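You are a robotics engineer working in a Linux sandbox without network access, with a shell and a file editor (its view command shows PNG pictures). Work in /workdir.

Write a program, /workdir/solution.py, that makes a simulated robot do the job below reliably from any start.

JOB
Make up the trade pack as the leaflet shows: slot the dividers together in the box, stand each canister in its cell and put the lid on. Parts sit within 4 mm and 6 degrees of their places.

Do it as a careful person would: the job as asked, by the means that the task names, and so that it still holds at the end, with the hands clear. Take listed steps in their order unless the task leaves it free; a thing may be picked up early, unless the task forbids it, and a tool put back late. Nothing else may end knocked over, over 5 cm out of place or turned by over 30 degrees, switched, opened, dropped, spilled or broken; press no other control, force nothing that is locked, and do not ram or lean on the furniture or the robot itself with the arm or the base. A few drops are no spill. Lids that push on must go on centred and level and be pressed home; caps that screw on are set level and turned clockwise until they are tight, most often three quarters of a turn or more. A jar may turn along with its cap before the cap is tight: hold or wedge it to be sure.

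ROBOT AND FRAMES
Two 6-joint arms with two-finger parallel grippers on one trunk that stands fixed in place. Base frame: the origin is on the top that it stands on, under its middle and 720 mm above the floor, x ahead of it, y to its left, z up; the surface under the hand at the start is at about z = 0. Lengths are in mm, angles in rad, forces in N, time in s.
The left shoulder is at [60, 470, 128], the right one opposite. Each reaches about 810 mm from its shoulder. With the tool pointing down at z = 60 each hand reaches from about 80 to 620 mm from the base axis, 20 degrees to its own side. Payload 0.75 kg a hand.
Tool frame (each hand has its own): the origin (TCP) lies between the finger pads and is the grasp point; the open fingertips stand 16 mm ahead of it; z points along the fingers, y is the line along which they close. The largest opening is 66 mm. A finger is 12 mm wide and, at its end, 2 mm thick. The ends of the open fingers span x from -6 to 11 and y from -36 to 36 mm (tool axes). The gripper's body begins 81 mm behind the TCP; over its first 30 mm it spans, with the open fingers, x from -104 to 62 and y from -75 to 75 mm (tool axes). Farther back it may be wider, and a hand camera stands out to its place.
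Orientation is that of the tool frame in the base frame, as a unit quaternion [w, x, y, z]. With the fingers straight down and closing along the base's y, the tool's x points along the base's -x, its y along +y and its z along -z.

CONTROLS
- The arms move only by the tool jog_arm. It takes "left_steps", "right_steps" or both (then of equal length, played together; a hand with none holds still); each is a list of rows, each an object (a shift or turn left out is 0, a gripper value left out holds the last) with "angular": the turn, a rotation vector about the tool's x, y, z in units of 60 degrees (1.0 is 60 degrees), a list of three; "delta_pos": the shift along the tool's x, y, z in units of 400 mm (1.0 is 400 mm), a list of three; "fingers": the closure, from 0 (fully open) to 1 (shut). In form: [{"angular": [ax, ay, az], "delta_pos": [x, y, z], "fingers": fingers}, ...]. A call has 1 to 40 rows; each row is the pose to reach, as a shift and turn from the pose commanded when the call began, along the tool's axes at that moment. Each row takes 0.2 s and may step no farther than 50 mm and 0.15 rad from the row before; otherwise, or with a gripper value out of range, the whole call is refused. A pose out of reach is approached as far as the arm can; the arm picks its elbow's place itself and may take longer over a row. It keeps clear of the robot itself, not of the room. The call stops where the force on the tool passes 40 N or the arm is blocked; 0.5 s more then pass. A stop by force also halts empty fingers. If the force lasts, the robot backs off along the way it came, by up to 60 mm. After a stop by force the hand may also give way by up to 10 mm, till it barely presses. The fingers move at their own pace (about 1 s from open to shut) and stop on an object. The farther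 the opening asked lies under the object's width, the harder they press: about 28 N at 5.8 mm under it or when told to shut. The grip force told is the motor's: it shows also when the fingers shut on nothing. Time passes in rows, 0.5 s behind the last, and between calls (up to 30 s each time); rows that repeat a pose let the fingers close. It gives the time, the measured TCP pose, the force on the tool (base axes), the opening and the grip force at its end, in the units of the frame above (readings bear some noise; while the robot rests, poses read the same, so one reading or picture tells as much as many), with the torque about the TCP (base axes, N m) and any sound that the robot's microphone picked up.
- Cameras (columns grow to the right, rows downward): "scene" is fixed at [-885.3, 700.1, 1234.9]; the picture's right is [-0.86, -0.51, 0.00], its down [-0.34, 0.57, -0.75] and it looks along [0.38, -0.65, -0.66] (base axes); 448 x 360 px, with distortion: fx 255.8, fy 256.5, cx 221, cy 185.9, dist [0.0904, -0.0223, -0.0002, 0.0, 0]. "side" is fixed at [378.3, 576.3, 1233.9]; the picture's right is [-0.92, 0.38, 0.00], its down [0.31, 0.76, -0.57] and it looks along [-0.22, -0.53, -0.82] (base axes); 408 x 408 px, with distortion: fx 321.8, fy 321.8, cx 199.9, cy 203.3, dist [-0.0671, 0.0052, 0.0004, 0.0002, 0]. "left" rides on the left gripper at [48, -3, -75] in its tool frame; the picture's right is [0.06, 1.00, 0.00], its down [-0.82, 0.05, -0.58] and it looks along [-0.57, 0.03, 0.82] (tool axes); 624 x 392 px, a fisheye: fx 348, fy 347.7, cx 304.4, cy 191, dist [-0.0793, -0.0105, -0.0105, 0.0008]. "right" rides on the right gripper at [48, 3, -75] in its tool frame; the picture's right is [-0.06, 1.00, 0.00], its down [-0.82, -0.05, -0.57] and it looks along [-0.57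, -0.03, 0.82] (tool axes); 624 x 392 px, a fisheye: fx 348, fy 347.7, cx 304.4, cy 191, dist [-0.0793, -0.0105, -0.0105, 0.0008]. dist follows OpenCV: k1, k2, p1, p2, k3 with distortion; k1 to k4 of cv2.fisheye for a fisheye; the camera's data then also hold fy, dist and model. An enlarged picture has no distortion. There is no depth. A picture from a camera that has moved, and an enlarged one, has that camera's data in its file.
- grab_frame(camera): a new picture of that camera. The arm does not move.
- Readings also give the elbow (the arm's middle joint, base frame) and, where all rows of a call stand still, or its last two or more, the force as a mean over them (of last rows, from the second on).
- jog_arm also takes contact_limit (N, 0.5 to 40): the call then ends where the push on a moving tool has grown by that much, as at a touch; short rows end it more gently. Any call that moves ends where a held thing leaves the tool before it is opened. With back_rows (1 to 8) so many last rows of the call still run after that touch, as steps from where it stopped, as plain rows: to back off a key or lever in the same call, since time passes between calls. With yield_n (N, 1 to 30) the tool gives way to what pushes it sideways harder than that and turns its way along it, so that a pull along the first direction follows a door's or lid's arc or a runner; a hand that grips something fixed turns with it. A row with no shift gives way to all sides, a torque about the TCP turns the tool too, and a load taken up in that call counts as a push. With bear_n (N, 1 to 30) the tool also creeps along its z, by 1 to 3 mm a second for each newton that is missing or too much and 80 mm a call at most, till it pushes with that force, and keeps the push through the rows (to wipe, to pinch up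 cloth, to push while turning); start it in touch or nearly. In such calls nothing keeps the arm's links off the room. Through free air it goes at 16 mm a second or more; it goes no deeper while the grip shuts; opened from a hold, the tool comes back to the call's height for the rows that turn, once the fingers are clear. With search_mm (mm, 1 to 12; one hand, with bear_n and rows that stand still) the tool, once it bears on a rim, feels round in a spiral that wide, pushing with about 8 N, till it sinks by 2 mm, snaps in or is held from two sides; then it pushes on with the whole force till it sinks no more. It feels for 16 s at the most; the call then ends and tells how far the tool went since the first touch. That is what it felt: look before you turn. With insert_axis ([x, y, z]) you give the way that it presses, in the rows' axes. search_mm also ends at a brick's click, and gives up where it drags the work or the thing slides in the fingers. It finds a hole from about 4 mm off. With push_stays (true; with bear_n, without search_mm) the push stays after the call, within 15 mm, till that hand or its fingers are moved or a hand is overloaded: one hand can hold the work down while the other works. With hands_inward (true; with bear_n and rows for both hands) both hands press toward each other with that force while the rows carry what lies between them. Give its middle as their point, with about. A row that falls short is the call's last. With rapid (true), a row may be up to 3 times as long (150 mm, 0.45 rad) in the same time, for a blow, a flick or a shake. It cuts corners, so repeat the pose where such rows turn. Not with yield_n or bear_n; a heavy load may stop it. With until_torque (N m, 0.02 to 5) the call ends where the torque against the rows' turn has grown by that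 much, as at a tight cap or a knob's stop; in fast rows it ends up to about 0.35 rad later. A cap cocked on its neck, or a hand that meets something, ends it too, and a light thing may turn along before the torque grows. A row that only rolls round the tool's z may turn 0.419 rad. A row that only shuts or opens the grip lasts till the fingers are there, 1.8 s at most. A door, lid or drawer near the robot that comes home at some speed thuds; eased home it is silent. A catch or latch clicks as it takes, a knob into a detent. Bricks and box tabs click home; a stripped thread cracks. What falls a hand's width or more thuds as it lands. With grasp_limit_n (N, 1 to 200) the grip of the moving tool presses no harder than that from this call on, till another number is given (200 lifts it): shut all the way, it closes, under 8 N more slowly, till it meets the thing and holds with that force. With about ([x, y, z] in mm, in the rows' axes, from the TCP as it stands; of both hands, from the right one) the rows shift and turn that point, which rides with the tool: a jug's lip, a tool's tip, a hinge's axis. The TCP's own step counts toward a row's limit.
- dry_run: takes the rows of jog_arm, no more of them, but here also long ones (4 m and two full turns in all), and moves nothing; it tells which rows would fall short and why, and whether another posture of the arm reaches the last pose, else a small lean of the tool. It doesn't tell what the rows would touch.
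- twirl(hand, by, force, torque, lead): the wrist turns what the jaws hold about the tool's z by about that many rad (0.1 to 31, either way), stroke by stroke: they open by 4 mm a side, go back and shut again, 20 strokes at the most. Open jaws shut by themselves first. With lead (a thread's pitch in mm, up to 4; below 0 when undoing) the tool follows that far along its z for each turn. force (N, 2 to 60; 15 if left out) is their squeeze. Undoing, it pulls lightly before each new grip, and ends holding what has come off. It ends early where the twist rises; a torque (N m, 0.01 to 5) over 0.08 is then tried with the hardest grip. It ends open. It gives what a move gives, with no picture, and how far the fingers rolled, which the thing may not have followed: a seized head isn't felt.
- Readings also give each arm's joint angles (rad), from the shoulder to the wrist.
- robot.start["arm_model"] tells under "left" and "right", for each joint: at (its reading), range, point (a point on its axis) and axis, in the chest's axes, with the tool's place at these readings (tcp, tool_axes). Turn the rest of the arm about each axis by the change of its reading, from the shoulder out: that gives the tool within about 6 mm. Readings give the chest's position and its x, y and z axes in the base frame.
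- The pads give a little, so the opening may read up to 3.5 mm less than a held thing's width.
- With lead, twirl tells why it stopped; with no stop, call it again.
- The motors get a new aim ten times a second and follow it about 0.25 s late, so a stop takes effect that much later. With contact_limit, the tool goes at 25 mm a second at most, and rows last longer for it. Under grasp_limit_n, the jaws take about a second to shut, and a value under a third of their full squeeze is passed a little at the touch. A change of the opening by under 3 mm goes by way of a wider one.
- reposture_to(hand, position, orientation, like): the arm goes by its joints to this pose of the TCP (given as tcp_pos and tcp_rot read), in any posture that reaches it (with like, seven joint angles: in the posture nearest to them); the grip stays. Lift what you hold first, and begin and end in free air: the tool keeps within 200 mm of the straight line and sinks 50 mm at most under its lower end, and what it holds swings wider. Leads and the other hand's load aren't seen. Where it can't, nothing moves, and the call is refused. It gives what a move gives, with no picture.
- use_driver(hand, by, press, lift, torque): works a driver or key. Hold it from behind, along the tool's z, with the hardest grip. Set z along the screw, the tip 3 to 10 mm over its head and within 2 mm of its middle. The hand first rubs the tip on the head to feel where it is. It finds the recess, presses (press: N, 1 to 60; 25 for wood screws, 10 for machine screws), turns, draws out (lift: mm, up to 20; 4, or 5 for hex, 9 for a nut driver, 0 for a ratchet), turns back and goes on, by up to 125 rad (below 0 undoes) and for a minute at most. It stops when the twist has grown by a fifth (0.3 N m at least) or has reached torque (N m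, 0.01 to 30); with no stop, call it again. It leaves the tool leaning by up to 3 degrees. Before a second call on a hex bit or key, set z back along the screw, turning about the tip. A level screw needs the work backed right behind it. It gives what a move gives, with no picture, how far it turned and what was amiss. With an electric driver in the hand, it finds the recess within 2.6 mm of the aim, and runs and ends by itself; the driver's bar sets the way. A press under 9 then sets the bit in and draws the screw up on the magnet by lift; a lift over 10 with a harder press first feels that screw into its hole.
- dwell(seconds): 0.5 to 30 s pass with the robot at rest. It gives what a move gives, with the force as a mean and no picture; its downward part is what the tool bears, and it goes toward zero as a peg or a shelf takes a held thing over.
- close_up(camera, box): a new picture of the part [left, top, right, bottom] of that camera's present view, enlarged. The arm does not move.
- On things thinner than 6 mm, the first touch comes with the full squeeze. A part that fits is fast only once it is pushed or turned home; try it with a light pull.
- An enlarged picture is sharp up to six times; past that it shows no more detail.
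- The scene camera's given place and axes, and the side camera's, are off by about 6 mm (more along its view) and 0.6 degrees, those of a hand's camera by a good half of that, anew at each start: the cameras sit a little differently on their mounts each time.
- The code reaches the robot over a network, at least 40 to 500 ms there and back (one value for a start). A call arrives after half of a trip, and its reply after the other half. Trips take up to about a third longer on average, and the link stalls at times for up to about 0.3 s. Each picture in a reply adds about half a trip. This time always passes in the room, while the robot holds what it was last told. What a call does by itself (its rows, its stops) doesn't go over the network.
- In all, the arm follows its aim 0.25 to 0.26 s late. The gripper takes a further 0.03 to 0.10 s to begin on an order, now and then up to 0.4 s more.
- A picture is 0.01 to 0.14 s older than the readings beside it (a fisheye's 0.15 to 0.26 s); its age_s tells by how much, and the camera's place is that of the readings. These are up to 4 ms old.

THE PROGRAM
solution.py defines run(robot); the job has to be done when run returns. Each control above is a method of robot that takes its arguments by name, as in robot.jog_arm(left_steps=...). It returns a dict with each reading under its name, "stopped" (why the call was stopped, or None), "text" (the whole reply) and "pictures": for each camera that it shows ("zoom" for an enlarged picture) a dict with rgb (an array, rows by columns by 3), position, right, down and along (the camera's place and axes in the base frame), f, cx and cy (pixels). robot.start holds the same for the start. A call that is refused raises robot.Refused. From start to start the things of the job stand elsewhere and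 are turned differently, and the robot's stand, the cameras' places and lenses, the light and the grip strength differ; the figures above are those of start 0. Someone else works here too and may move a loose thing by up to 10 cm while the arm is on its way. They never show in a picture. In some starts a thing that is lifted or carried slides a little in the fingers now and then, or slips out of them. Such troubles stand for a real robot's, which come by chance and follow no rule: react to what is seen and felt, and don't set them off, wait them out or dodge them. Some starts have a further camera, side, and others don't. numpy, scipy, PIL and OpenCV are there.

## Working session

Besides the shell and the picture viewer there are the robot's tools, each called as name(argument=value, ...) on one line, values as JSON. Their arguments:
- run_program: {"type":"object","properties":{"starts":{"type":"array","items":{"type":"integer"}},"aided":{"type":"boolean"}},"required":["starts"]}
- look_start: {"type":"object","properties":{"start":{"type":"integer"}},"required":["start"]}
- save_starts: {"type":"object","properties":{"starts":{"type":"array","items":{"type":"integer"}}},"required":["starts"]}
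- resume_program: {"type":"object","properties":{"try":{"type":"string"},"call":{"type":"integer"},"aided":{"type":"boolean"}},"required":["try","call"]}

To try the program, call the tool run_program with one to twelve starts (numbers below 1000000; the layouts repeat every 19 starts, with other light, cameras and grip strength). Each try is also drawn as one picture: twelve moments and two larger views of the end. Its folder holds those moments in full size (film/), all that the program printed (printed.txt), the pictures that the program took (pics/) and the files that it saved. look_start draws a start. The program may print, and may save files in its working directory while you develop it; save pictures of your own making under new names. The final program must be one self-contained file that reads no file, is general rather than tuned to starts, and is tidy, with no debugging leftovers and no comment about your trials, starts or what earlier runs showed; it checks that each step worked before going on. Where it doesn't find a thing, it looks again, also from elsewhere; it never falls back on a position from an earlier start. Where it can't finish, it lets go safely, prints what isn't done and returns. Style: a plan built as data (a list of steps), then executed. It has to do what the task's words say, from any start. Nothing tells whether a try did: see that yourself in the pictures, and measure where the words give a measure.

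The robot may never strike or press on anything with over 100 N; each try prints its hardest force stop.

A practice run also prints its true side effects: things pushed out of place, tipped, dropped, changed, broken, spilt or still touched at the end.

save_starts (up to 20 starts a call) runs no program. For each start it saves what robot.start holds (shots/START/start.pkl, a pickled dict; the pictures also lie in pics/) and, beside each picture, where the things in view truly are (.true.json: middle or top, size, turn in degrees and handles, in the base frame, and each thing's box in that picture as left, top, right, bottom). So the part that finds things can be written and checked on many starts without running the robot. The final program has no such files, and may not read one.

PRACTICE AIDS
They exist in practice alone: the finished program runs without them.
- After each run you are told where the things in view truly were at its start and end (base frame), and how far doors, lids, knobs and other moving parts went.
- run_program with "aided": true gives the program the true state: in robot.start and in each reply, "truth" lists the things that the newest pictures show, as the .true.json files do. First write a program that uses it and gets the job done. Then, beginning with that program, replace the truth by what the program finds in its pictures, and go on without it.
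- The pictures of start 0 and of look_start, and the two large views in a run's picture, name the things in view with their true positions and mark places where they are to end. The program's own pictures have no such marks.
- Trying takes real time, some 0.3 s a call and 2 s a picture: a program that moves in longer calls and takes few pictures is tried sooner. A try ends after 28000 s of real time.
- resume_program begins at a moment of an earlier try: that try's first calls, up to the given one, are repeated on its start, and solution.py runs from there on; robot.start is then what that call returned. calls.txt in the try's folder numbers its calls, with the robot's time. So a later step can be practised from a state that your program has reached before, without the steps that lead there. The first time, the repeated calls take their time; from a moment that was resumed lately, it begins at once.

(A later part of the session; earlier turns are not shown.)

```bash
cd /workdir && cat src/10_geometry.py src/20_shapes.py
```

```text
import functools
import itertools
from collections import namedtuple

import cv2
import numpy as np
from numpy.linalg import inv, norm
from scipy.optimize import least_squares
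from scipy.spatial import ConvexHull
from scipy.spatial.transform import Rotation


# ---------------------------------------------------------------- poses (4 x 4, mm)

DEG = np.pi / 180


def pose(position=(0, 0, 0), rotation=None):
    T = np.eye(4)
    T[:3, 3] = position
    if rotation is not None:
        T[:3, :3] = rotation
    return T


def turn(vector):
    return cv2.Rodrigues(np.asarray(vector, float))[0]


def turn_vector(R):
    return Rotation.from_matrix(R).as_rotvec()


def from_twist(twist):
    return pose(twist[:3], turn(twist[3:]))


def to_twist(T):
    return np.r_[T[:3, 3], turn_vector(T[:3, :3])]


def flat(x=0.0, y=0.0, z=0.0, yaw=0.0):
    return pose((x, y, z), turn((0, 0, yaw)))


def flats(places):
    """Poses on the table for rows of x, y and yaw."""
    poses = np.tile(np.eye(4), (len(places), 1, 1))
    poses[:, :3, :3] = Rotation.from_rotvec(np.outer(places[:, 2], (0, 0, 1))).as_matrix()
    poses[:, :2, 3] = places[:, :2]
    return poses


def yaw_of(T):
    return np.arctan2(T[1, 0], T[0, 0])


def tilt_of(T):
    return np.arccos(np.clip(T[2, 2], -1, 1))


def raised(T, height):
    return pose((0, 0, height)) @ T


def apply(T, points):
    return np.asarray(points, float) @ T[..., :3, :3].swapaxes(-1, -2) + T[..., :3, 3]


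def apply_each(poses, points):
    return points @ poses[:, :3, :3].swapaxes(1, 2) + poses[:, None, :3, 3]


def between(A, B, share):
    return A @ from_twist(to_twist(inv(A) @ B) * share)


def wrap(angle, period=2 * np.pi):
    return (angle + period / 2) % period - period / 2


def unit(v):
    return v / np.maximum(norm(v, axis=-1, keepdims=True), 1e-12)


def ramp(x, zero, one):
    return np.clip((x - zero) / (one - zero), 0, 1)


def grid(*axes):
    return np.stack(np.meshgrid(*axes, indexing="ij"), -1).reshape(-1, len(axes)).astype(float)


def pointing(heading, lean=0.0):
    """Tool axes with the fingers down, the camera facing heading, and the fingers leant that way."""
    return turn((0, 0, heading)) @ turn((0, -lean, 0)) @ np.diag([-1.0, 1.0, -1.0])


class Frame:
    """A pose that rides on another one, or on the table if it has no parent. If it has a home, it stays near that."""

    def __init__(self, local=None, parent=None):
        self.local = np.eye(4) if local is None else local
        self.parent, self.home = parent, None

    @property
    def pose(self):
        return self.local if self.parent is None else self.parent.pose @ self.local

    def chain(self):
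        return [self] + (self.parent.chain() if self.parent else [])

    def attach(self, parent):
        self.local = self.pose if parent is None else inv(parent.pose) @ self.pose
        self.parent, self.home = parent, None


class Solid:
    """The convex hull of some corners."""

    def __init__(self, corners):
        self.corners = np.asarray(corners, float)
        planes = np.unique(ConvexHull(self.corners).equations.round(5), axis=0)
        self.normals, self.offsets = planes[:, :3], planes[:, 3]

    def depth(self, origin, rays, grow=0.0):
        """How far along each ray the solid begins; infinite for a miss."""
        height = self.normals @ origin + self.offsets - grow
        rate = rays @ self.normals.T
        rate[np.abs(rate) < 1e-9] = 1e-9
        t = -height / rate
        enter = np.where(rate < 0, t, 0).max(1)
        leave = np.where(rate > 0, t, np.inf).min(1)
        return np.where(enter < leave, enter, np.inf)

    def distance(self, points):
        """A lower bound on each point's distance; negative inside."""
        return (points @ self.normals.T + self.offsets).max(-1)


def block(x, y, z):
    return Solid(grid(x, y, z))


def circle(radius, z, count):
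    a = np.arange(count) * 2 * np.pi / count
    return np.c_[radius * np.cos(a), radius * np.sin(a), np.full(count, z)]


def drum(radius, bottom, top, sides=16):
    return Solid(np.r_[circle(radius, bottom, sides), circle(radius, top, sides)])


# ---------------------------------------------------------------- the things' shapes

BOX = (137.6, 92.6, 58.0)
WALL = 2.5
FLOOR = 4.0
LID = (145.6, 100.6, 57.8)
HANDLE = (50.0, 6.0, 84.0)
LABEL = (101.0, 11.7, 44.3)
RACK = (150.0, 120.0, 24.0)
RACK_FLOOR = 6.0
PITCH = 45.0
LONG, SHORT, CARD, DIVIDER_TOP = 131.0, 86.0, 3.0, 68.0
RACK_SLOTS = ((LONG, PITCH), (SHORT, 0.0), (SHORT, -PITCH))
RADIUS, CANISTER_TOP, BAND = 19.0, 94.0, (29.2, 60.2)
LEAFLET = (420.0, 193.0, 265.0)
LEAFLET_RIDGE = 35.0


def loop(points):
    return list(zip(points, np.roll(points, -1, 0)))


def rectangle(length, width, z):
    return np.array([(i * length / 2, j * width / 2, z) for i, j in ((1, 1), (-1, 1), (-1, -1), (1, -1))])


def cuboid_lines(length, width, height):
    foot, top = rectangle(length, width, 0), rectangle(length, width, height)
    return loop(foot) + loop(top) + list(zip(foot, top))


def cuboid(length, width, top, bottom=0.0):
    return Solid(np.r_[rectangle(length, width, bottom), rectangle(length, width, top)])


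def spread(lines, step):
    """Points along lines, with the lines' directions."""
    points, directions = [np.zeros((0, 3))], [np.zeros((0, 3))]
    for a, b in np.asarray(lines, float):
        count = max(1, round(norm(b - a) / step))
        points.append(a + np.outer((np.arange(count) + 0.5) / count, b - a))
        directions.append(np.tile(unit(b - a), (count, 1)))
    return np.concatenate(points), np.concatenate(directions)


def skin(solids, step):
    """Points all over the edges of some solids."""
    lines = []
    for solid in solids:
        on_face = abs(solid.corners @ solid.normals.T + solid.offsets) < 0.02
        lines += [(solid.corners[i], solid.corners[j]) for i, j in itertools.combinations(range(len(on_face)), 2)
                  if (on_face[i] & on_face[j]).sum() >= 2]
    points = np.concatenate([s.corners for s in solids] + [spread(lines, step)[0]])
    return points[np.unique(np.round(points / (step / 2)), axis=0, return_index=True)[1]]


def patch(corner, u, v, step=11.0):
    """Rows of a point and its piece of area (a vector along u x v), all over a parallelogram."""
    shares = grid(*[(np.arange(n) + 0.5) / n for n in (max(1, round(norm(side) / step)) for side in (u, v))])
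    return np.c_[corner + shares @ np.array([u, v]), np.tile(np.cross(u, v) / len(shares), (len(shares), 1))]


def side_patches(ring, height):
    return np.concatenate([patch(a, b - a, (0, 0, height)) for a, b in loop(ring)])


def cuboid_patches(length, width, height):
    top = patch((-length / 2, -width / 2, height), (length, 0, 0), (0, width, 0))
    return np.r_[side_patches(rectangle(length, width, 0), height), top]


class Body(Frame):
    """A rigid thing with its origin under its middle.

    Its solids hide and obstruct, its lines show as edges, and its patches are what it is found by.
    It looks the same again when turned by its period.
    """

    def __init__(self, name, colour, solids, lines=(), patches=(), period=np.pi, blur=0.0):
        super().__init__()
        self.name, self.colour, self.solids, self.lines, self.blur = name, colour, solids, lines, blur
        self.corners = np.concatenate([s.corners for s in solids])
        self.middle = (self.corners.min(0) + self.corners.max(0)) / 2
        self.reach = norm(self.corners - self.middle, axis=1).max()
        self.patches, self.period, self.riders = patches, period, []

    @property
    def centre(self):
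        return apply(self.pose, self.middle)

    def skin(self):
        return skin(self.solids, 16)

    @property
    def family(self):
        return [self, *self.riders]

    @property
    def carrier(self):
        return self.parent if isinstance(self.parent, Body) else self

    def attach(self, parent):
        if isinstance(self.parent, Body):
            self.parent.riders.remove(self)
        super().attach(parent)
        if isinstance(parent, Body):
            parent.riders.append(self)

    def twins(self, T):
        """The poses in which the body looks as it does at T."""
        return [T @ flat(yaw=yaw) for yaw in np.arange(0, 359 * DEG, max(self.period, 15 * DEG))]

    def twin(self, T, like):
        """The twin of T that is turned most like another pose."""
        yaw = yaw_of(inv(T) @ like)
        return T @ flat(yaw=yaw - wrap(yaw, self.period))

    def edges(self, eye, step):
        return spread(self.lines, step)

    def depth(self, origin, rays, grow=0.0):
        back = inv(self.pose)
        origin, rays = apply(back, origin), rays @ back[:3, :3].T
        depth = np.full(len(rays), np.inf)
        near = norm(np.cross(rays, self.middle - origin), axis=1) < self.reach + 2 * abs(grow)
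        if near.any():
            depth[near] = np.min([s.depth(origin, rays[near], grow) for s in self.solids], 0)
        return depth

    def distance(self, points):
        points = apply(inv(self.pose), points)
        return np.min([s.distance(points) for s in self.solids], 0)

    def gaps(self, poses, other):
        """How far the body would be from another in each of some poses."""
        hull = Solid(self.corners)
        inward = hull.distance(apply_each(inv(poses) @ other.pose, other.corners)).min(1, initial=np.inf)
        return np.minimum(other.distance(apply_each(poses, self.skin)).min(1, initial=np.inf), inward)


class Canister(Body):
    def __init__(self, colour):
        top = patch((-RADIUS, -RADIUS, CANISTER_TOP), (2 * RADIUS, 0, 0), (0, 2 * RADIUS, 0), 6)
        patches = np.r_[top[norm(top[:, :2], axis=1) < RADIUS], side_patches(circle(RADIUS, 0, 16), BAND[0]),
                        side_patches(circle(RADIUS, BAND[1], 16), CANISTER_TOP - BAND[1])]
        super().__init__(f"{colour} canister", colour, [drum(RADIUS, 0, CANISTER_TOP, 20)], (), patches, 1e-3)

    def edges(self, eye, step):
        heading = np.arctan2(eye[1], eye[0])
        half = np.arccos(min(1.0, RADIUS / max(norm(eye[:2]), 1e-6)))
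        sides = [RADIUS * np.array([np.cos(a), np.sin(a)]) for a in (heading - half, heading + half) if half]
        points, directions = spread([((*s, 3), (*s, CANISTER_TOP - 3)) for s in sides], step)
        count = max(12, round(2 * np.pi * RADIUS / step))
        rings = np.concatenate([circle(RADIUS, z, count) for z in (1.0, *BAND, CANISTER_TOP)])
        return np.r_[points, rings], np.r_[directions, unit(np.cross((0, 0, 1), rings))]


def make_box():
    x, y, z = BOX[0] / 2, BOX[1] / 2, BOX[2]
    walls = [block((-x, x), (s * y, s * (y - WALL)), (0, z)) for s in (1, -1)]
    walls += [block((s * x, s * (x - WALL)), (-y, y), (0, z)) for s in (1, -1)]
    lines = cuboid_lines(*BOX) + loop(rectangle(BOX[0] - 2 * WALL, BOX[1] - 2 * WALL, z))
    return Body("box", "brown", walls + [cuboid(*BOX[:2], FLOOR)], lines, cuboid_patches(*BOX))


def make_lid():
    patches = cuboid_patches(*LID)
    label = (abs(patches[:, 0]) < LABEL[0] / 2) & (patches[:, 2] > LABEL[1]) & (patches[:, 2] < LABEL[2])
    handle = Solid(np.r_[rectangle(*HANDLE[:2], LID[2]), rectangle(HANDLE[0] - 12, *HANDLE[1:])])
    return Body("lid", "green", [cuboid(*LID), handle], cuboid_lines(*LID), patches[~label])


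def make_rack():
    rack = Body("rack", "brown", [cuboid(*RACK)], cuboid_lines(*RACK), cuboid_patches(*RACK))
    for length, y in RACK_SLOTS:
        divider = make_divider(length)
        divider.local = flat(0, y, RACK_FLOOR)
        divider.attach(rack)
    return rack


def make_divider(length):
    size = (length, CARD, DIVIDER_TOP)
    name = "long divider" if length == LONG else "short divider"
    return Body(name, "white", [cuboid(*size)], cuboid_lines(*size), cuboid_patches(*size))


def make_leaflet():
    foot = rectangle(*LEAFLET[:2], 0)
    ridge = np.c_[foot[:, 0], np.full(4, LEAFLET_RIDGE), np.full(4, LEAFLET[2])]
    lines = [(foot[2], foot[3]), (ridge[2], ridge[3])] + list(zip(foot, ridge))
    return Body("leaflet", "white", [Solid(np.r_[foot, ridge[:2]])], lines)


def make_wall(x):
    """The wall behind the table, with the sill that stands out from it."""
    return Body("wall", "grey", [block((x, x + 200), (-900, 900), (0, 900)), block((x - 60, x), (-900, 900), (250, 320))])
```

```bash
cd /workdir && cat src/30_vision.py
```

```text
# ---------------------------------------------------------------- pictures

TABLE_TINT = np.array([0.73, 0.85, 1.0])


def hue_saturation_value(rgb):
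    return cv2.split(cv2.cvtColor(np.asarray(rgb, np.float32) / 255, cv2.COLOR_RGB2HSV))


def white_balance(rgb):
    """Gains that give the table its usual tint, or None where too little of it shows."""
    hue, saturation, value = hue_saturation_value(rgb)
    table = (abs(hue - 215) < 30) & (saturation > 0.12) & (value > 0.3) & (value < 0.95)
    if table.mean() < 0.08:
        return None
    pixels = rgb[table].astype(float)
    gains = TABLE_TINT / np.median(pixels / pixels[:, 2:], 0)
    return gains / gains.min()


def colour_maps(rgb):
    """For each colour, how much each pixel looks like it (0 to 1)."""
    hue, saturation, value = hue_saturation_value(rgb)

    def tint(middle, full, none):
        return ramp(abs(wrap(hue - middle, 360)), none, full) * ramp(value, 0.05, 0.1)

    glare = ramp(value, 0.8, 0.88)
    return {
        "brown": np.maximum(tint(27, 12, 17) * ramp(saturation, 0.2, 0.32),
                            tint(45, 12, 17) * ramp(saturation, 0.12, 0.2) * ramp(saturation, 0.5, 0.4) * glare * 0.7),
        "green": tint(135, 35, 50) * ramp(saturation, 0.12, 0.22),
        "red": tint(-2, 11, 16) * ramp(saturation, 0.25, 0.4),
        "yellow": np.maximum(tint(54, 11, 17) * ramp(saturation, 0.3, 0.45),
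                             tint(62, 13, 20) * ramp(saturation, 0.05, 0.11) * glare),
        "blue": tint(212, 16, 26) * ramp(saturation + 0.12 * ramp(value, 0.7, 1), 0.43, 0.53),
        "table": tint(214, 22, 32) * ramp(saturation, 0.1, 0.16) * ramp(saturation, 0.55, 0.45),
        "black": ramp(saturation, 0.3, 0.2) * ramp(value, 0.55, 0.4),
        "white": np.where(abs(hue - 215) < 50, ramp(saturation, 0.2, 0.12),
                          ramp(saturation, 0.34, 0.24)) * ramp(value, 0.22, 0.36),
    }


def axes_of(picture):
    return Rotation.from_matrix(np.transpose([picture[k] for k in ("right", "down", "along")])).as_matrix()


class View(Frame):
    """A picture, and the frame of its camera (x right, y down, z along the view)."""

    STEP = 4
    FIELD = 0.95

    def __init__(self, picture, local, parent=None, gains=1.0, in_the_way=()):
        super().__init__(local, parent)
        self.rgb = cv2.GaussianBlur(picture["rgb"].astype(np.float32), (0, 0), 0.8)
        self.size = np.array(self.rgb.shape[1::-1])
        self.focal = np.array([picture["f"], picture.get("fy", picture["f"])])
        self.principal = np.array([picture["cx"], picture["cy"]])
        self.angles = np.linspace(0, self.FIELD, 400)
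        self.radii = np.tan(self.angles)
        if picture.get("model") == "fisheye":
            self.radii = self.angles * np.polyval([*picture["dist"][::-1], 1], self.angles ** 2)
        self.colours = colour_maps(self.rgb * (1 + (gains - 1) * ramp(self.rgb.max(2, keepdims=True), 240, 180)))
        self.cells = grid(*[np.arange(self.STEP // 2, n, self.STEP) for n in self.size])
        self.cover = self.depths(in_the_way).min(0, initial=np.inf)

    def project(self, points):
        p = apply(inv(self.pose), points)
        across = np.maximum(np.hypot(p[..., 0], p[..., 1]), 1e-9)
        radius = np.interp(np.arctan2(across, p[..., 2]), self.angles, self.radii, right=10.0)
        return p[..., :2] * (radius / across)[..., None] * self.focal + self.principal

    def rays(self, pixels):
        across = (pixels - self.principal) / self.focal
        angle = np.interp(norm(across, axis=1), self.radii, self.angles)
        return np.c_[unit(across) * np.sin(angle)[:, None], np.cos(angle)] @ self.pose[:3, :3].T

    def depths(self, bodies):
        """How far away each body is in each cell of the picture."""
        rays = self.rays(self.cells)
        return np.reshape([b.depth(self.pose[:3, 3], rays, b.blur) for b in bodies], (-1, len(rays)))

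    def cell_of(self, pixels):
        counts = (self.size + self.STEP // 2 - 1) // self.STEP
        return np.clip((pixels // self.STEP).astype(int), 0, counts - 1) @ (counts[1], 1)

    def inside(self, pixels, margin=4):
        return ((pixels >= margin) & (pixels <= self.size - 1 - margin)).all(-1)

    @staticmethod
    def sample(image, pixels):
        pixels = pixels.astype(np.float32)
        return cv2.remap(image, pixels[..., 0], pixels[..., 1], cv2.INTER_LINEAR, borderMode=cv2.BORDER_REPLICATE)


class Search:
    """Rates poses of a body by how well its faces, and its riders', would cover their colours in some views."""

    def __init__(self, views, body, scene):
        self.views, self.body, self.maps = views, body, []
        scene = [b for b in scene if b not in body.family]
        patches = {body.colour: body.patches}
        for rider in body.riders:
            rows = np.c_[apply(rider.local, rider.patches[:, :3]), rider.patches[:, 3:] @ rider.local[:3, :3].T]
            patches[rider.colour] = np.r_[rows[rows[:, 2] > 2 * body.middle[2]], patches.get(rider.colour, rows[:0])]
        for view in views:
            depths = np.r_[view.depths(scene), view.cover[None]]
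            nearest = depths.min(0)
            owner = np.where(np.isfinite(nearest), np.array([b.colour for b in scene] + [""])[depths.argmin(0)], "")
            columns, rows = view.cells.astype(int).T
            shown = {colour: view.colours[colour][rows, columns] for colour in patches}
            any_colour = 0.6 * np.max(list(shown.values()), 0)
            for colour in patches:
                evidence = np.where(owner == colour, 0, 2 * np.maximum(shown[colour], any_colour) - 1)
                self.maps.append((view, nearest, evidence, patches[colour]))

    def rate(self, poses, stride=1):
        """For each pose, the solid angle that agrees less that which does not, and all that should show."""
        score, total = np.zeros((2, len(poses)))
        for view, nearest, evidence, patches in self.maps:
            seen = view.inside(view.project(apply(poses, self.body.middle)), -120)
            points = apply_each(poses[seen], patches[::stride, :3])
            areas = patches[::stride, 3:] @ poses[seen, :3, :3].swapaxes(1, 2)
            sight = view.pose[:3, 3] - points
            distance = np.maximum(norm(sight, axis=2), 50)
            pixels = view.project(points)
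            cells = view.cell_of(pixels)
            weight = np.maximum((areas * sight).sum(2), 0) / distance ** 3 * (view.inside(pixels) & (distance < nearest[cells]))
            score[seen] += (weight * evidence[cells]).sum(1)
            total[seen] += weight.sum(1)
        return score, total

    def agreement(self, T):
        score, total = self.rate(T[None])
        return score[0] / max(total[0], 1e-9)

    def candidates(self, spots, count, stance=np.eye(4)):
        """The best few poses of the body, lying in the given stance near any of some spots on the table."""
        middles = np.c_[spots, np.full(len(spots), apply(stance, self.body.middle)[2])]
        likely = np.zeros(len(spots), bool)
        for view in self.views:
            pixels = view.project(middles)
            colour = cv2.blur(view.colours[self.body.colour], (31, 31))
            likely |= view.inside(pixels, -10) & (View.sample(colour, pixels[None])[0] > 0.15)
        if not likely.any():
            return
        yaws = np.arange(0, 2 * np.pi if self.body.riders else self.body.period, 15 * DEG)
        poses = flats(np.array([(*spot, yaw) for spot in spots[likely] for yaw in yaws])) @ stance
        score = np.concatenate([self.rate(part, 7)[0] for part in np.array_split(poses, 1 + len(poses) // 2000)])
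        for _ in range(count):
            if score.max(initial=0) <= 0:
                return
            best = poses[score.argmax()]
            score[norm(apply(poses, self.body.middle) - apply(best, self.body.middle), axis=1) < 0.7 * self.body.reach] = 0
            for step in (9, 9, 5, 5, 2.5, 1.5):
                nudges = flats(grid(*[(0, -step, step)] * 3) * (1, 1, min(1.3 * DEG, self.body.period)))
                trials = pose(best[:3, 3]) @ np.r_[nudges, [flat(yaw=np.pi)]] @ pose(rotation=best[:3, :3])
                agreed, total = self.rate(trials)
                best = trials[agreed.argmax()]
            if agreed.max() > 0.4 * total[agreed.argmax()]:
                yield best


class Outline:
    """The edge points of a body that a view should show, and the edges that it does show near each."""

    def __init__(self, view, body, scene, span):
        self.view, self.body = view, body
        T, eye = body.pose, view.pose[:3, 3]
        self.scale = norm(body.centre - eye) / view.focal[0]
        local, directions = body.edges(apply(inv(T), eye), max(2.0, 6 * self.scale))
        points, directions = apply(T, local), directions @ T[:3, :3].T
        pixels = view.project(points)
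        rays, distance = unit(points - eye), norm(points - eye, axis=1)
        sideways = np.cross(rays, directions)
        keep = view.inside(pixels) & (norm(sideways, axis=1) > 0.15) & (view.cover[view.cell_of(pixels)] > distance)
        keep[keep] = body.depth(eye, rays[keep], -0.2) > distance[keep]
        local, points, directions, pixels, rays, distance, sideways = (
            a[keep] for a in (local, points, directions, pixels, rays, distance, sideways))
        self.count = len(local)
        if not self.count:
            return

        sideways = unit(sideways) * max(2.5 / view.focal[0], 0.8 / distance.mean())
        flanks = unit(np.r_[rays - sideways, rays + sideways])
        depths = np.array([b.depth(eye, flanks, 0.0 if b is body else b.blur) for b in scene]).reshape(len(scene), 2, -1)
        own = np.array([b is body for b in scene])
        alike = np.array([b.colour == body.colour for b in scene])
        hidden = (depths[~own] < distance).any((0, 1))
        filled = np.isfinite(depths.min(0))
        on_body = own[depths.argmin(0)] & filled
        on_colour = alike[depths.argmin(0)] & filled
        keep = ~hidden & on_body.any(0)
        self.count = int(keep.sum())
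        if not self.count:
            return

        along = unit(view.project(points + 0.1 * directions) - pixels)
        normals = np.c_[-along[:, 1], along[:, 0]]
        outward = view.project(points + sideways) - pixels
        normals *= (np.sign((normals * outward).sum(1)) * np.where(on_body[0], 1, -1))[:, None]
        self.local, self.pixels, self.normals = local[keep], pixels[keep], normals[keep]
        self.border = (on_colour[0] != on_colour[1])[keep]
        self.scan(span)

    def scan(self, span):
        """Rates every step in the picture within span pixels across each edge point."""
        steps = np.arange(-span - 3, span + 4)
        lines = self.pixels[:, None] + steps[None, :, None] * self.normals[:, None]
        rgb = View.sample(self.view.rgb, lines)
        colour = View.sample(self.view.colours[self.body.colour], lines)
        slope = norm(rgb[:, 2:] - rgb[:, :-2], axis=2) / 2
        before, here, after = slope[:, 1:-3], slope[:, 2:-2], slope[:, 3:-1]
        peak = (here >= before) & (here > after) & self.view.inside(lines[:, 3:-3], 2)
        self.places = steps[3:-3] + np.clip((before - after) / np.minimum(2 * (before + after - 2 * here), -1e-6), -0.5, 0.5)
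        self.drop = np.clip(colour[:, :-6] - colour[:, 6:], 0, 1)
        self.strength = peak * ramp(here, 1.5, 8.0)
        self.rating = self.strength * np.where(self.border[:, None], 0.25 + 0.75 * self.drop, 0.4)

    def best_shift(self, span):
        """Where each point's edge is expected, from the shift in the picture that suits the whole outline best."""
        rating = cv2.GaussianBlur(self.rating.astype(np.float32), (9, 1), 1.8)
        shifts = grid(*[np.arange(-span, span + 1, 2)] * 2)
        shifts = shifts[norm(shifts, axis=1) <= span]
        across = shifts @ self.normals.T
        votes = rating[np.arange(self.count), np.round(across).astype(int) + span].sum(1)
        return across[np.argmax(votes * (1 - 0.25 * (norm(shifts, axis=1) / span) ** 2))]

    def offsets(self):
        """How far each point has moved across its edge since the scan, its place, and the rate of that."""
        points = apply(self.body.pose, self.local)
        pixels = self.view.project(points + np.r_[np.zeros((1, 3)), 0.05 * np.eye(3)][:, None])
        across = ((pixels - self.pixels) * self.normals).sum(-1)
        return across[0], points, (across[1:] - across[0]).T / 0.05

    def match(self, expected, width):
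        weights = self.rating * np.exp(-0.5 * ((self.places - expected[:, None]) / width) ** 2)
        best = np.arange(self.count), weights.argmax(1)
        return self.places[best], weights[best]

    def support(self):
        """How many of the border points are borne out by the picture, and how many there are."""
        near = abs(self.places - self.offsets()[0][:, None]) < max(1.6, 0.6 / self.scale)
        good = (near * self.strength * (0.4 + 0.6 * ramp(self.drop, 0.1, 0.5))).max(1)
        return np.array([good[self.border].sum(), self.border.sum()])


def slack(shift, angle, lift=None, tilt=None):
    """How far a frame may plausibly be off, along and about its own axes (mm, degrees)."""
    lift, tilt = shift if lift is None else lift, angle if tilt is None else tilt
    return np.maximum([shift, shift, lift, tilt * DEG, tilt * DEG, angle * DEG], 1e-5)


class Fit:
    """Moves the loose frames (frame: slack) until the bodies' outlines lie on the edges in the views."""

    NOISE = 1.0

    def __init__(self, views, bodies, scene, loose, span=24, extras=()):
        self.frames = list(loose)
        self.before = [f.local for f in self.frames]
        self.priors = [f.local if f.home is None else f.home for f in self.frames]
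        self.prior_weight = np.concatenate([loose[f] for f in self.frames]) ** -2.0
        self.information = np.diag(self.prior_weight)
        for reach, widths in ((span, (4, 3, 3)), (10, (3, 2, 2, 1.5)), (4, (1.5, 1, 1, 0.8))):
            outlines = [Outline(v, b, scene, reach) for v in views for b in (bodies if reach == span else [*bodies, *extras])]
            self.outlines = [o for o in outlines if o.count >= 6]
            for k, width in enumerate(widths):
                self.improve(width, reach if k == 0 and reach > 10 else 0)

    def improve(self, width, span):
        information = np.diag(self.prior_weight)
        pull = -self.prior_weight * np.concatenate([to_twist(inv(p) @ f.local) for p, f in zip(self.priors, self.frames)])
        for outline in self.outlines:
            now, points, rate = outline.offsets()
            wanted, weight = outline.match(outline.best_shift(span) if span else now, width)
            J = self.rows(outline.body, outline.view, points, rate)
            weight = weight / self.NOISE ** 2
            information += J.T @ (J * weight[:, None])
            pull += J.T @ (weight * (wanted - now))
        self.information = information
        for frame, twist in zip(self.frames, np.linalg.solve(information, pull).reshape(-1, 6)):
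            frame.local = frame.local @ from_twist(twist)

    def undo(self):
        for frame, before in zip(self.frames, self.before):
            frame.local = before

    def rows(self, body, reference, points, directions):
        """How points of body move along directions, as seen from reference, when the loose frames move."""
        J = np.zeros((len(points), 6 * len(self.frames)))
        for k, frame in enumerate(self.frames):
            sign = (frame in body.chain()) - (frame in reference.chain())
            if sign:
                T = frame.pose
                J[:, 6 * k:6 * k + 3] = sign * directions @ T[:3, :3]
                J[:, 6 * k + 3:6 * k + 6] = sign * np.cross(points - T[:3, 3], directions) @ T[:3, :3]
        return J

    def support(self, body=None, view=None):
        """The share of the expected border that was found, and the number of its points."""
        found, expected = sum((o.support() for o in self.outlines
                               if body in (None, o.body) and view in (None, o.view)), np.zeros(2))
        return found / max(expected, 1), int(expected)
```

```bash
cd /workdir && cat src/40_arm.py src/45_survey.py
```

```text
# ---------------------------------------------------------------- the robot

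JOINTS = [0, 1, 3, 4, 5, 6]
OPEN = 66.0
PAD = np.array([3.0, 0.0, 8.0])
RESERVE = np.array([0.12, 0.12, 0.27, 0.12, 0.12, 0.12])
SHOULDER_SAG = 3.5e-5
REST_LAG = np.array([0, 8.5, 3.5, 0, 0, 0]) / 1000
FRICTION_LAG = np.array([1.6, 12.0, 6.5, 2.0, 3.0, 2.0]) / 1000


class Trouble(Exception):
    """Something kept a step from going as planned."""


def make_finger(side):
    """A finger in the tool's frame, as it stands when shut."""
    mirror = np.array([1, side, 1])
    blade = [(-0.9, -0.2, 16), (7.5, -0.2, 16), (8.6, 1.2, 16), (-0.9, 1.5, 16), (18.45, 20.4, -30),
             (-22, 23, -30), (-22.05, 5.6, -42), (20, 5.6, -42), (-26, 26, -42), (20, 26, -42)]
    knuckle = grid((-26, 27), (9, 29), (-32, -48))
    root = grid((-24, 22), (7, 30), (-48, -81))
    lines = [((6.7, -0.22, 16), (-0.1, -0.27, 16)), ((9.9, 1.3, 13.2), (16.2, 15.3, -18.5)),
             ((-1.5, -0.1, 14.3), (-19.9, 5.0, -36.2))]
    solids = [Solid(np.array(corners) * mirror) for corners in (blade, knuckle, root)]
    return Body("finger", "black", solids, np.array(lines) * mirror, blur=1.2)


def make_palm():
    return Body("palm", "black", [block((-28, 26), (-75, 75), (-97, -81)), block((-40, 14), (-30, 30), (-134, -97)),
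                                  block((-104, -38), (-25, 25), (-138, -92)), block((26, 62), (-12, 12), (-102, -72))], blur=3.0)


def make_link(length):
    return Body("link", "black", [drum(38, -25, length + 25, 8)], blur=3.0)


def make_mast():
    pole = Solid(np.r_[circle(24, 100, 8), circle(24, 600, 8) + (-170, 0, 0)])
    return Body("mast", "black", [drum(50, 0, 110), pole], blur=3.0)


class Kinematics:
    """A six-joint arm whose last three axes meet in the wrist."""

    def __init__(self, start, side):
        model = start["arm_model"][side]
        chest = pose(start["chest position"], Rotation.from_matrix(np.transpose(start["chest axes"])).as_matrix())
        self.at = np.array(model["at"])[JOINTS]
        self.points = apply(chest, np.array(model["point"])[JOINTS])
        self.axes = unit(np.array(model["axis"])[JOINTS] @ chest[:3, :3].T)
        self.tool = chest @ pose(model["tcp"], Rotation.from_matrix(np.transpose(model["tool_axes"])).as_matrix())
        straight = np.r_[self.at[:3], 0, 0, 0]
        moves = self.moves(straight)
        self.points = np.array([apply(T, p) for T, p in zip(moves, self.points)])
        self.axes = np.array([T[:3, :3] @ a for T, a in zip(moves, self.axes)])
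        self.tool, self.at = moves[-1] @ self.tool, straight
        self.shoulder, elbow, wrist = self.points[[1, 2, 4]]
        self.lengths = norm(elbow - self.shoulder), norm(wrist - elbow)
        self.wrist_in_tool = apply(inv(self.tool), wrist)
        self.rest = self.triangle(wrist)
        self.wrist_axes = np.array([self.axes[3], self.axes[4], np.cross(self.axes[3], self.axes[4])]).T
        self.low, self.high = (np.array(model["range"])[JOINTS] + (0.13, -0.13)).T
        self.low[2:5], self.high[3] = (0.45, -1.7, 0.3), 1.7

    def moves(self, q):
        T, moves = np.eye(4), []
        for point, axis, angle in zip(self.points, self.axes, q - self.at):
            R = turn(axis * angle)
            T = T @ pose(point - R @ point, R)
            moves.append(T)
        return moves

    def forward(self, q):
        return self.moves(q)[-1] @ self.tool

    def bones(self, q):
        moves = self.moves(q)
        return apply(moves[2], self.points[2]), apply(moves[4], self.points[4]), moves[-1] @ self.tool

    def triangle(self, wrist):
        (x, y, z), (a, b) = wrist - self.shoulder, self.lengths
        c = np.sqrt(x * x + y * y + z * z)
        rise = np.arctan2(z, np.hypot(x, y)) + np.arccos(np.clip((a * a + c * c - b * b) / (2 * a * c), -1, 1))
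        bend = np.arccos(np.clip((c * c - a * a - b * b) / (2 * a * b), -1, 1))
        return np.array([np.arctan2(y, x) * np.sign(self.axes[0, 2]), -rise, bend])

    def inverse(self, T):
        q = self.at + np.r_[self.triangle(apply(T, self.wrist_in_tool)) - self.rest, 0, 0, 0]
        M = self.wrist_axes.T @ self.moves(q)[2][:3, :3].T @ T[:3, :3] @ self.tool[:3, :3].T @ self.wrist_axes
        q[3:] = np.arctan2(M[1, 0], -M[2, 0]), np.arccos(np.clip(M[0, 0], -1, 1)), np.arctan2(M[0, 1], M[0, 2])
        return q


class Arm:
    """One arm. Joint angles are true ones: the readings plus offsets that are learnt from the pictures."""

    def __init__(self, robot, side):
        self.robot, self.side = robot, side
        self.sign = 1 if side == "left" else -1
        self.kinematics = Kinematics(robot.start, side)
        self.offsets, self.trim, self.drag, self.lag = np.zeros(6), np.zeros(6), np.zeros(6), REST_LAG
        self.tool = Frame()
        self.fingers, self.palm = [make_finger(s) for s in (1, -1)], make_palm()
        self.links = [make_link(length) for length in (*self.kinematics.lengths, 45)]
        self.foot = Body("foot", "black", [drum(110, 0, 22), drum(62, 0, 160)], blur=3.0)
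        self.foot.local = flat(*self.kinematics.shoulder[:2])
        for body in (*self.fingers, self.palm):
            body.parent = self.tool
        self.finger_skin, self.palm_skin = skin(self.fingers[0].solids, 6), self.palm.skin
        self.held, self.grip, self.gains = None, OPEN, np.ones(3)
        self.read(robot.start)
        self.command = self.kinematics.forward(self.angles - self.lag)
        self.lens = robot.start["pictures"][side]
        self.mount = inv(self.reading) @ pose(self.lens["position"], axes_of(self.lens))
        self.camera = Frame(self.mount, self.tool)

    @property
    def bodies(self):
        return [*self.fingers, self.palm, *self.links, self.foot]

    @property
    def q(self):
        return self.angles + self.offsets + self.trim

    def read(self, reply):
        w, x, y, z = reply[f"{self.side}_tcp_rot"]
        self.reading = pose(reply[f"{self.side}_tcp_pos"], Rotation.from_quat([x, y, z, w]).as_matrix())
        axes = self.kinematics.forward(np.array(reply[f"{self.side}_joint angles"])[JOINTS])[:3, :3]
        self.angles = self.kinematics.inverse(pose(self.reading[:3, 3], axes))
        self.opening = reply[f"{self.side}_grip_width"]
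        self.force = np.array(reply[f"{self.side}_ft_force"])
        self.set_model(self.q, self.opening)

    def set_model(self, q, opening):
        elbow, wrist, self.tool.local = self.kinematics.bones(q)
        joints = [self.kinematics.shoulder, elbow, wrist, self.tool.local[:3, 3]]
        for link, a, b in zip(self.links, joints, joints[1:]):
            link.local = pose(a, Rotation.align_vectors([b - a], [(0, 0, 1)])[0].as_matrix())
        for finger, side in zip(self.fingers, (1, -1)):
            finger.local = pose((0, side * opening / 2, 0))

    def solve(self, T, stretch=0.0):
        """The joint angles for a pose of the tool, or None if that takes more than this share of the joints' reserve."""
        q = self.kinematics.inverse(T)
        return q if (self.leeway(q) >= -stretch * RESERVE).all() else None

    def leeway(self, q):
        return np.minimum(q - self.offsets - self.kinematics.low, self.kinematics.high - q + self.offsets)

    def points(self, q, opening, load=()):
        """Points on the fingers, the palm and a load, then along the links, with their radii."""
        elbow, wrist, T = self.kinematics.bones(q)
        finger = self.finger_skin + (0, opening / 2, 0)
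        hand = apply(T, np.concatenate([finger, finger * (1, -1, 1), self.palm_skin, np.reshape(load, (-1, 3))]))
        links = np.r_[np.linspace(elbow, wrist, 9), np.linspace(wrist, apply(T, (0, 0, -150)), 3)]
        return np.r_[hand, links], np.r_[np.zeros(len(hand)), np.full(len(links), 40.0)]

    def jog(self, poses, **options):
        """Commands poses in turn; tells whether all of them were carried out."""
        for first in range(0, len(poses), 40):
            twists = [to_twist(inv(self.command) @ T) for T in poses[first:first + 40]]
            rows = [{"delta_pos": (t[:3] / 400).tolist(), "angular": (t[3:] / (60 * DEG)).tolist(),
                     "fingers": float(1 - self.grip / OPEN)} for t in twists]
            reply = self.robot.jog_arm(**{f"{self.side}_steps": rows}, **options)
            self.read(reply)
            if reply["stopped"] or "out of reach" in reply["text"]:
                self.command = self.reading
                return False
            self.command = self.command @ from_twist(twists[-1])
        return True

    def follow(self, path, step=35.0, **options):
        """Goes through a list of joint angles, allowing for how the joints sag, and drag behind their command."""
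        def outreach(q):
            return norm(self.kinematics.bones(q)[1][:2] - self.kinematics.shoulder[:2])

        aims, before = [self.kinematics.inverse(self.command)], self.q
        for q in path:
            self.drag = np.clip(self.drag + (q - before) / (0.001 + 0.15 * FRICTION_LAG), -1, 1)
            allowance = FRICTION_LAG * self.drag - self.offsets - self.trim
            if len(aims) == 1:
                aims.append(before + allowance - self.lag)
            self.lag = self.lag + SHOULDER_SAG * (outreach(q) - outreach(before)) * np.eye(6)[1]
            aims.append(q + allowance - self.lag)
            before = q
        fine = np.concatenate([np.linspace(a, b, 2 + int(abs(b - a).max() / 0.05))[1:] for a, b in zip(aims, aims[1:])])
        fine = np.r_[aims[:1], fine]
        poses = [self.kinematics.forward(q) for q in fine]
        twists = np.array([to_twist(inv(a) @ b) for a, b in zip(poses, poses[1:])])
        rows = np.r_[0, np.cumsum(np.maximum(norm(twists[:, :3], axis=1) / step, norm(twists[:, 3:], axis=1) / 0.135) + 1e-9)]
        pace = np.r_[0.4, 0.8, np.ones(int(np.ceil(rows[-1] - 2.2))), 0.7, 0.3] if rows[-1] > 1.5 else np.ones(int(rows[-1]) + 1)
        marks = np.cumsum(pace) / pace.sum() * rows[-1]
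        poses = [self.kinematics.forward(q) for q in np.transpose([np.interp(marks, rows, joint) for joint in fine.T])]
        done = self.jog(poses + poses[-1:] * 2, **options)
        if done:
            self.lag = np.clip(self.lag + 0.65 * np.clip(self.q - path[-1], -0.012, 0.012), -0.05, 0.05)
        record('move', self.side, aims[0], aims[-1], self.angles, path[-1] - self.q, self.force)  #dev
        return done

    def line(self, start, goal):
        """Joint angles along a straight line of the tool, or None if part of it is out of reach."""
        count = 1 + int(norm(goal[:3, 3] - start[:3, 3]) / 20)
        path = [self.solve(between(start, goal, (k + 1) / count), 1.0) for k in range(count)]
        return None if any(q is None for q in path) else path

    def move(self, goal, step=20.0, **options):
        path = self.line(self.tool.pose, goal)
        if path is None:
            raise Trouble("it is out of reach")
        return self.follow(path, step, **options)

        self.grip = opening
        self.jog([self.command])

    def adopt(self):
        """Takes over the pose that a fit has given to the tool."""
        self.trim = self.kinematics.inverse(self.tool.pose) - self.angles - self.offsets


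# ---------------------------------------------------------------- making sense of several views

OFFSET_SPREAD = np.array([0.5, 0.5, 0.7, 2.5, 2.5, 3.0]) * DEG
TABLE_SPOTS = grid(np.arange(-140, 800, 14), np.arange(-620, 620, 14))


class Ground:
    """A map of where bare table has been seen."""

    STEP, CORNER, SHAPE = 5, np.array([-300, -800]), (280, 320)

    def __init__(self, views):
        cells = grid(*map(np.arange, self.SHAPE), [0]).reshape(*self.SHAPE, 3) * self.STEP + (*self.CORNER, 0)
        self.bare = np.zeros(self.SHAPE, np.float32)
        for view in views:
            pixels = view.project(cells)
            shown = view.inside(pixels) & np.isinf(view.cover[view.cell_of(pixels)])
            bare = cv2.morphologyEx(View.sample(view.colours["table"], pixels) * shown, cv2.MORPH_OPEN, np.ones((3, 3)))
            self.bare = np.maximum(self.bare, bare)

    def at(self, points):
        cells = np.clip(np.round((points[..., :2] - self.CORNER) / self.STEP).astype(int), 0, np.array(self.SHAPE) - 1)
        return self.bare[cells[..., 0], cells[..., 1]]

    def far_edge(self):
        rows = np.nonzero(self.bare.sum(1) * self.STEP > 300)[0]
        return self.CORNER[0] + self.STEP * rows.max(initial=0)

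    def notch(self, length, width):
        """The pose of the rectangle, facing the robot, that hides the table and has table in front and on both sides."""
        across, deep = np.linspace(-length / 2 + 8, length / 2 - 8, 15), np.linspace(-width / 2 + 8, width / 2 - 30, 6)
        strips = [grid(across, -width / 2 - np.array([8, 25]), [0])]
        strips += [grid(side * (length / 2 + np.array([8, 25])), deep, [0]) for side in (1, -1)]
        places = grid(np.arange(300, 900, 20), np.arange(-440, 441, 20), np.arange(-126, -53, 6) * DEG)
        for _ in range(2):
            poses = flats(places)
            score = sum(self.at(apply_each(poses, s)).mean(1) for s in strips)
            best = places[np.argmax(score - 5 * self.at(apply_each(poses, grid(across, deep, [0]))).mean(1))]
            places = best + grid(*[np.arange(-5, 6)] * 3) * (4, 4, DEG)
        return flats(best[None])[0]


class Sighting:
    """Where a hand's camera saw a body, and how surely."""

    def __init__(self, view, body, scene, give):
        before = body.local
        fit = Fit([view], body.family, scene, {body: give}, span=14)
        self.view, self.body, self.pose = view, body, body.pose
        self.seen = inv(view.pose) @ body.pose
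        self.support, self.count = fit.support()
        self.root = np.linalg.cholesky(inv(4 * inv(fit.information) + np.diag(slack(1.0, 0.2) ** 2))).T
        body.local = before

    def error(self, camera, T):
        return self.root @ to_twist(inv(camera @ self.seen) @ self.body.twin(T, self.pose))


def calibrate(arms, views, sightings):
    """Finds the joints' offsets and the bodies' places that make the sightings agree."""
    bodies = list(dict.fromkeys(s.body for s in sightings))

    def errors(x):
        for arm, offsets in zip(arms, x[:12].reshape(2, 6)):
            arm.offsets = offsets
        for view in views:
            view.local = view.arm.kinematics.forward(view.joints + view.arm.offsets) @ view.arm.camera.local
        for body, T in zip(bodies, flats(x[12:].reshape(-1, 3))):
            body.local = T
        misses = [s.error(s.view.pose, s.body.pose) for s in sightings]
        return np.concatenate([x[:12] / np.tile(OFFSET_SPREAD, 2), *(m * np.sqrt(np.log1p(m @ m / scale) * scale / (m @ m)) for m in misses)])

    x = np.concatenate([*(arm.offsets for arm in arms), *((*b.pose[:2, 3], yaw_of(b.pose)) for b in bodies)])
    for scale in (400, 10):
        x = least_squares(errors, x, x_scale=np.r_[np.full(12, 0.003), np.tile((1, 1, 0.01), len(bodies))], max_nfev=12).x
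    errors(x)


def open_spots(spots, scene):
    """Those of the spots on the table on which nothing stands."""
    points = np.c_[spots, np.full(len(spots), 2.0)]
    return spots[np.min([b.distance(points) for b in scene], 0) > 8]


def find(body, views, scene, spots=TABLE_SPOTS, stance=np.eye(4)):
    """Sets a body where the views show it on the table; tells whether they do."""
    scene = [b for b in scene if b not in body.family]
    before, search = body.local, Search(views, body, scene)
    for body.local in search.candidates(open_spots(spots, scene), 4, stance):
        fit = Fit(views, body.family, scene + body.family, {body: slack(15, 6, 3, 1)}, span=14)
        support, count = fit.support()
        note("find", body.name, body.centre, support, count, search.agreement(body.pose))  #dev
        if support > 0.5 and count > 15 and search.agreement(body.pose) > 0.5:
            place = body.local @ inv(stance)
            body.local = flat(*place[:2, 3], 0, yaw_of(place)) @ stance
            return True
    body.local = before
    return False


def landmarks(bodies, views, scene):
    """Sightings of some bodies that have no double, found view by view, as the views do not agree yet."""
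    sightings, spots = [], open_spots(TABLE_SPOTS, scene)
    for body in bodies:
        seen = []
        for view in views:
            search = Search([view], body, scene)
            for body.local in search.candidates(spots, 2):
                sighting = Sighting(view, body, scene + body.family, slack(20, 5))
                if sighting.support > 0.72 and sighting.count > 20 and search.agreement(sighting.pose) > 0.7:
                    seen.append(sighting)
                    break
        groups = [[s for s in seen if norm(s.pose[:3, 3] - other.pose[:3, 3]) < 90] for other in seen]
        if groups:
            group = max(groups, key=lambda g: sum((s.support - 0.7) * np.sqrt(s.count) for s in g))
            body.local = max(group, key=lambda s: s.count).pose
            sightings += group
    return sightings
```

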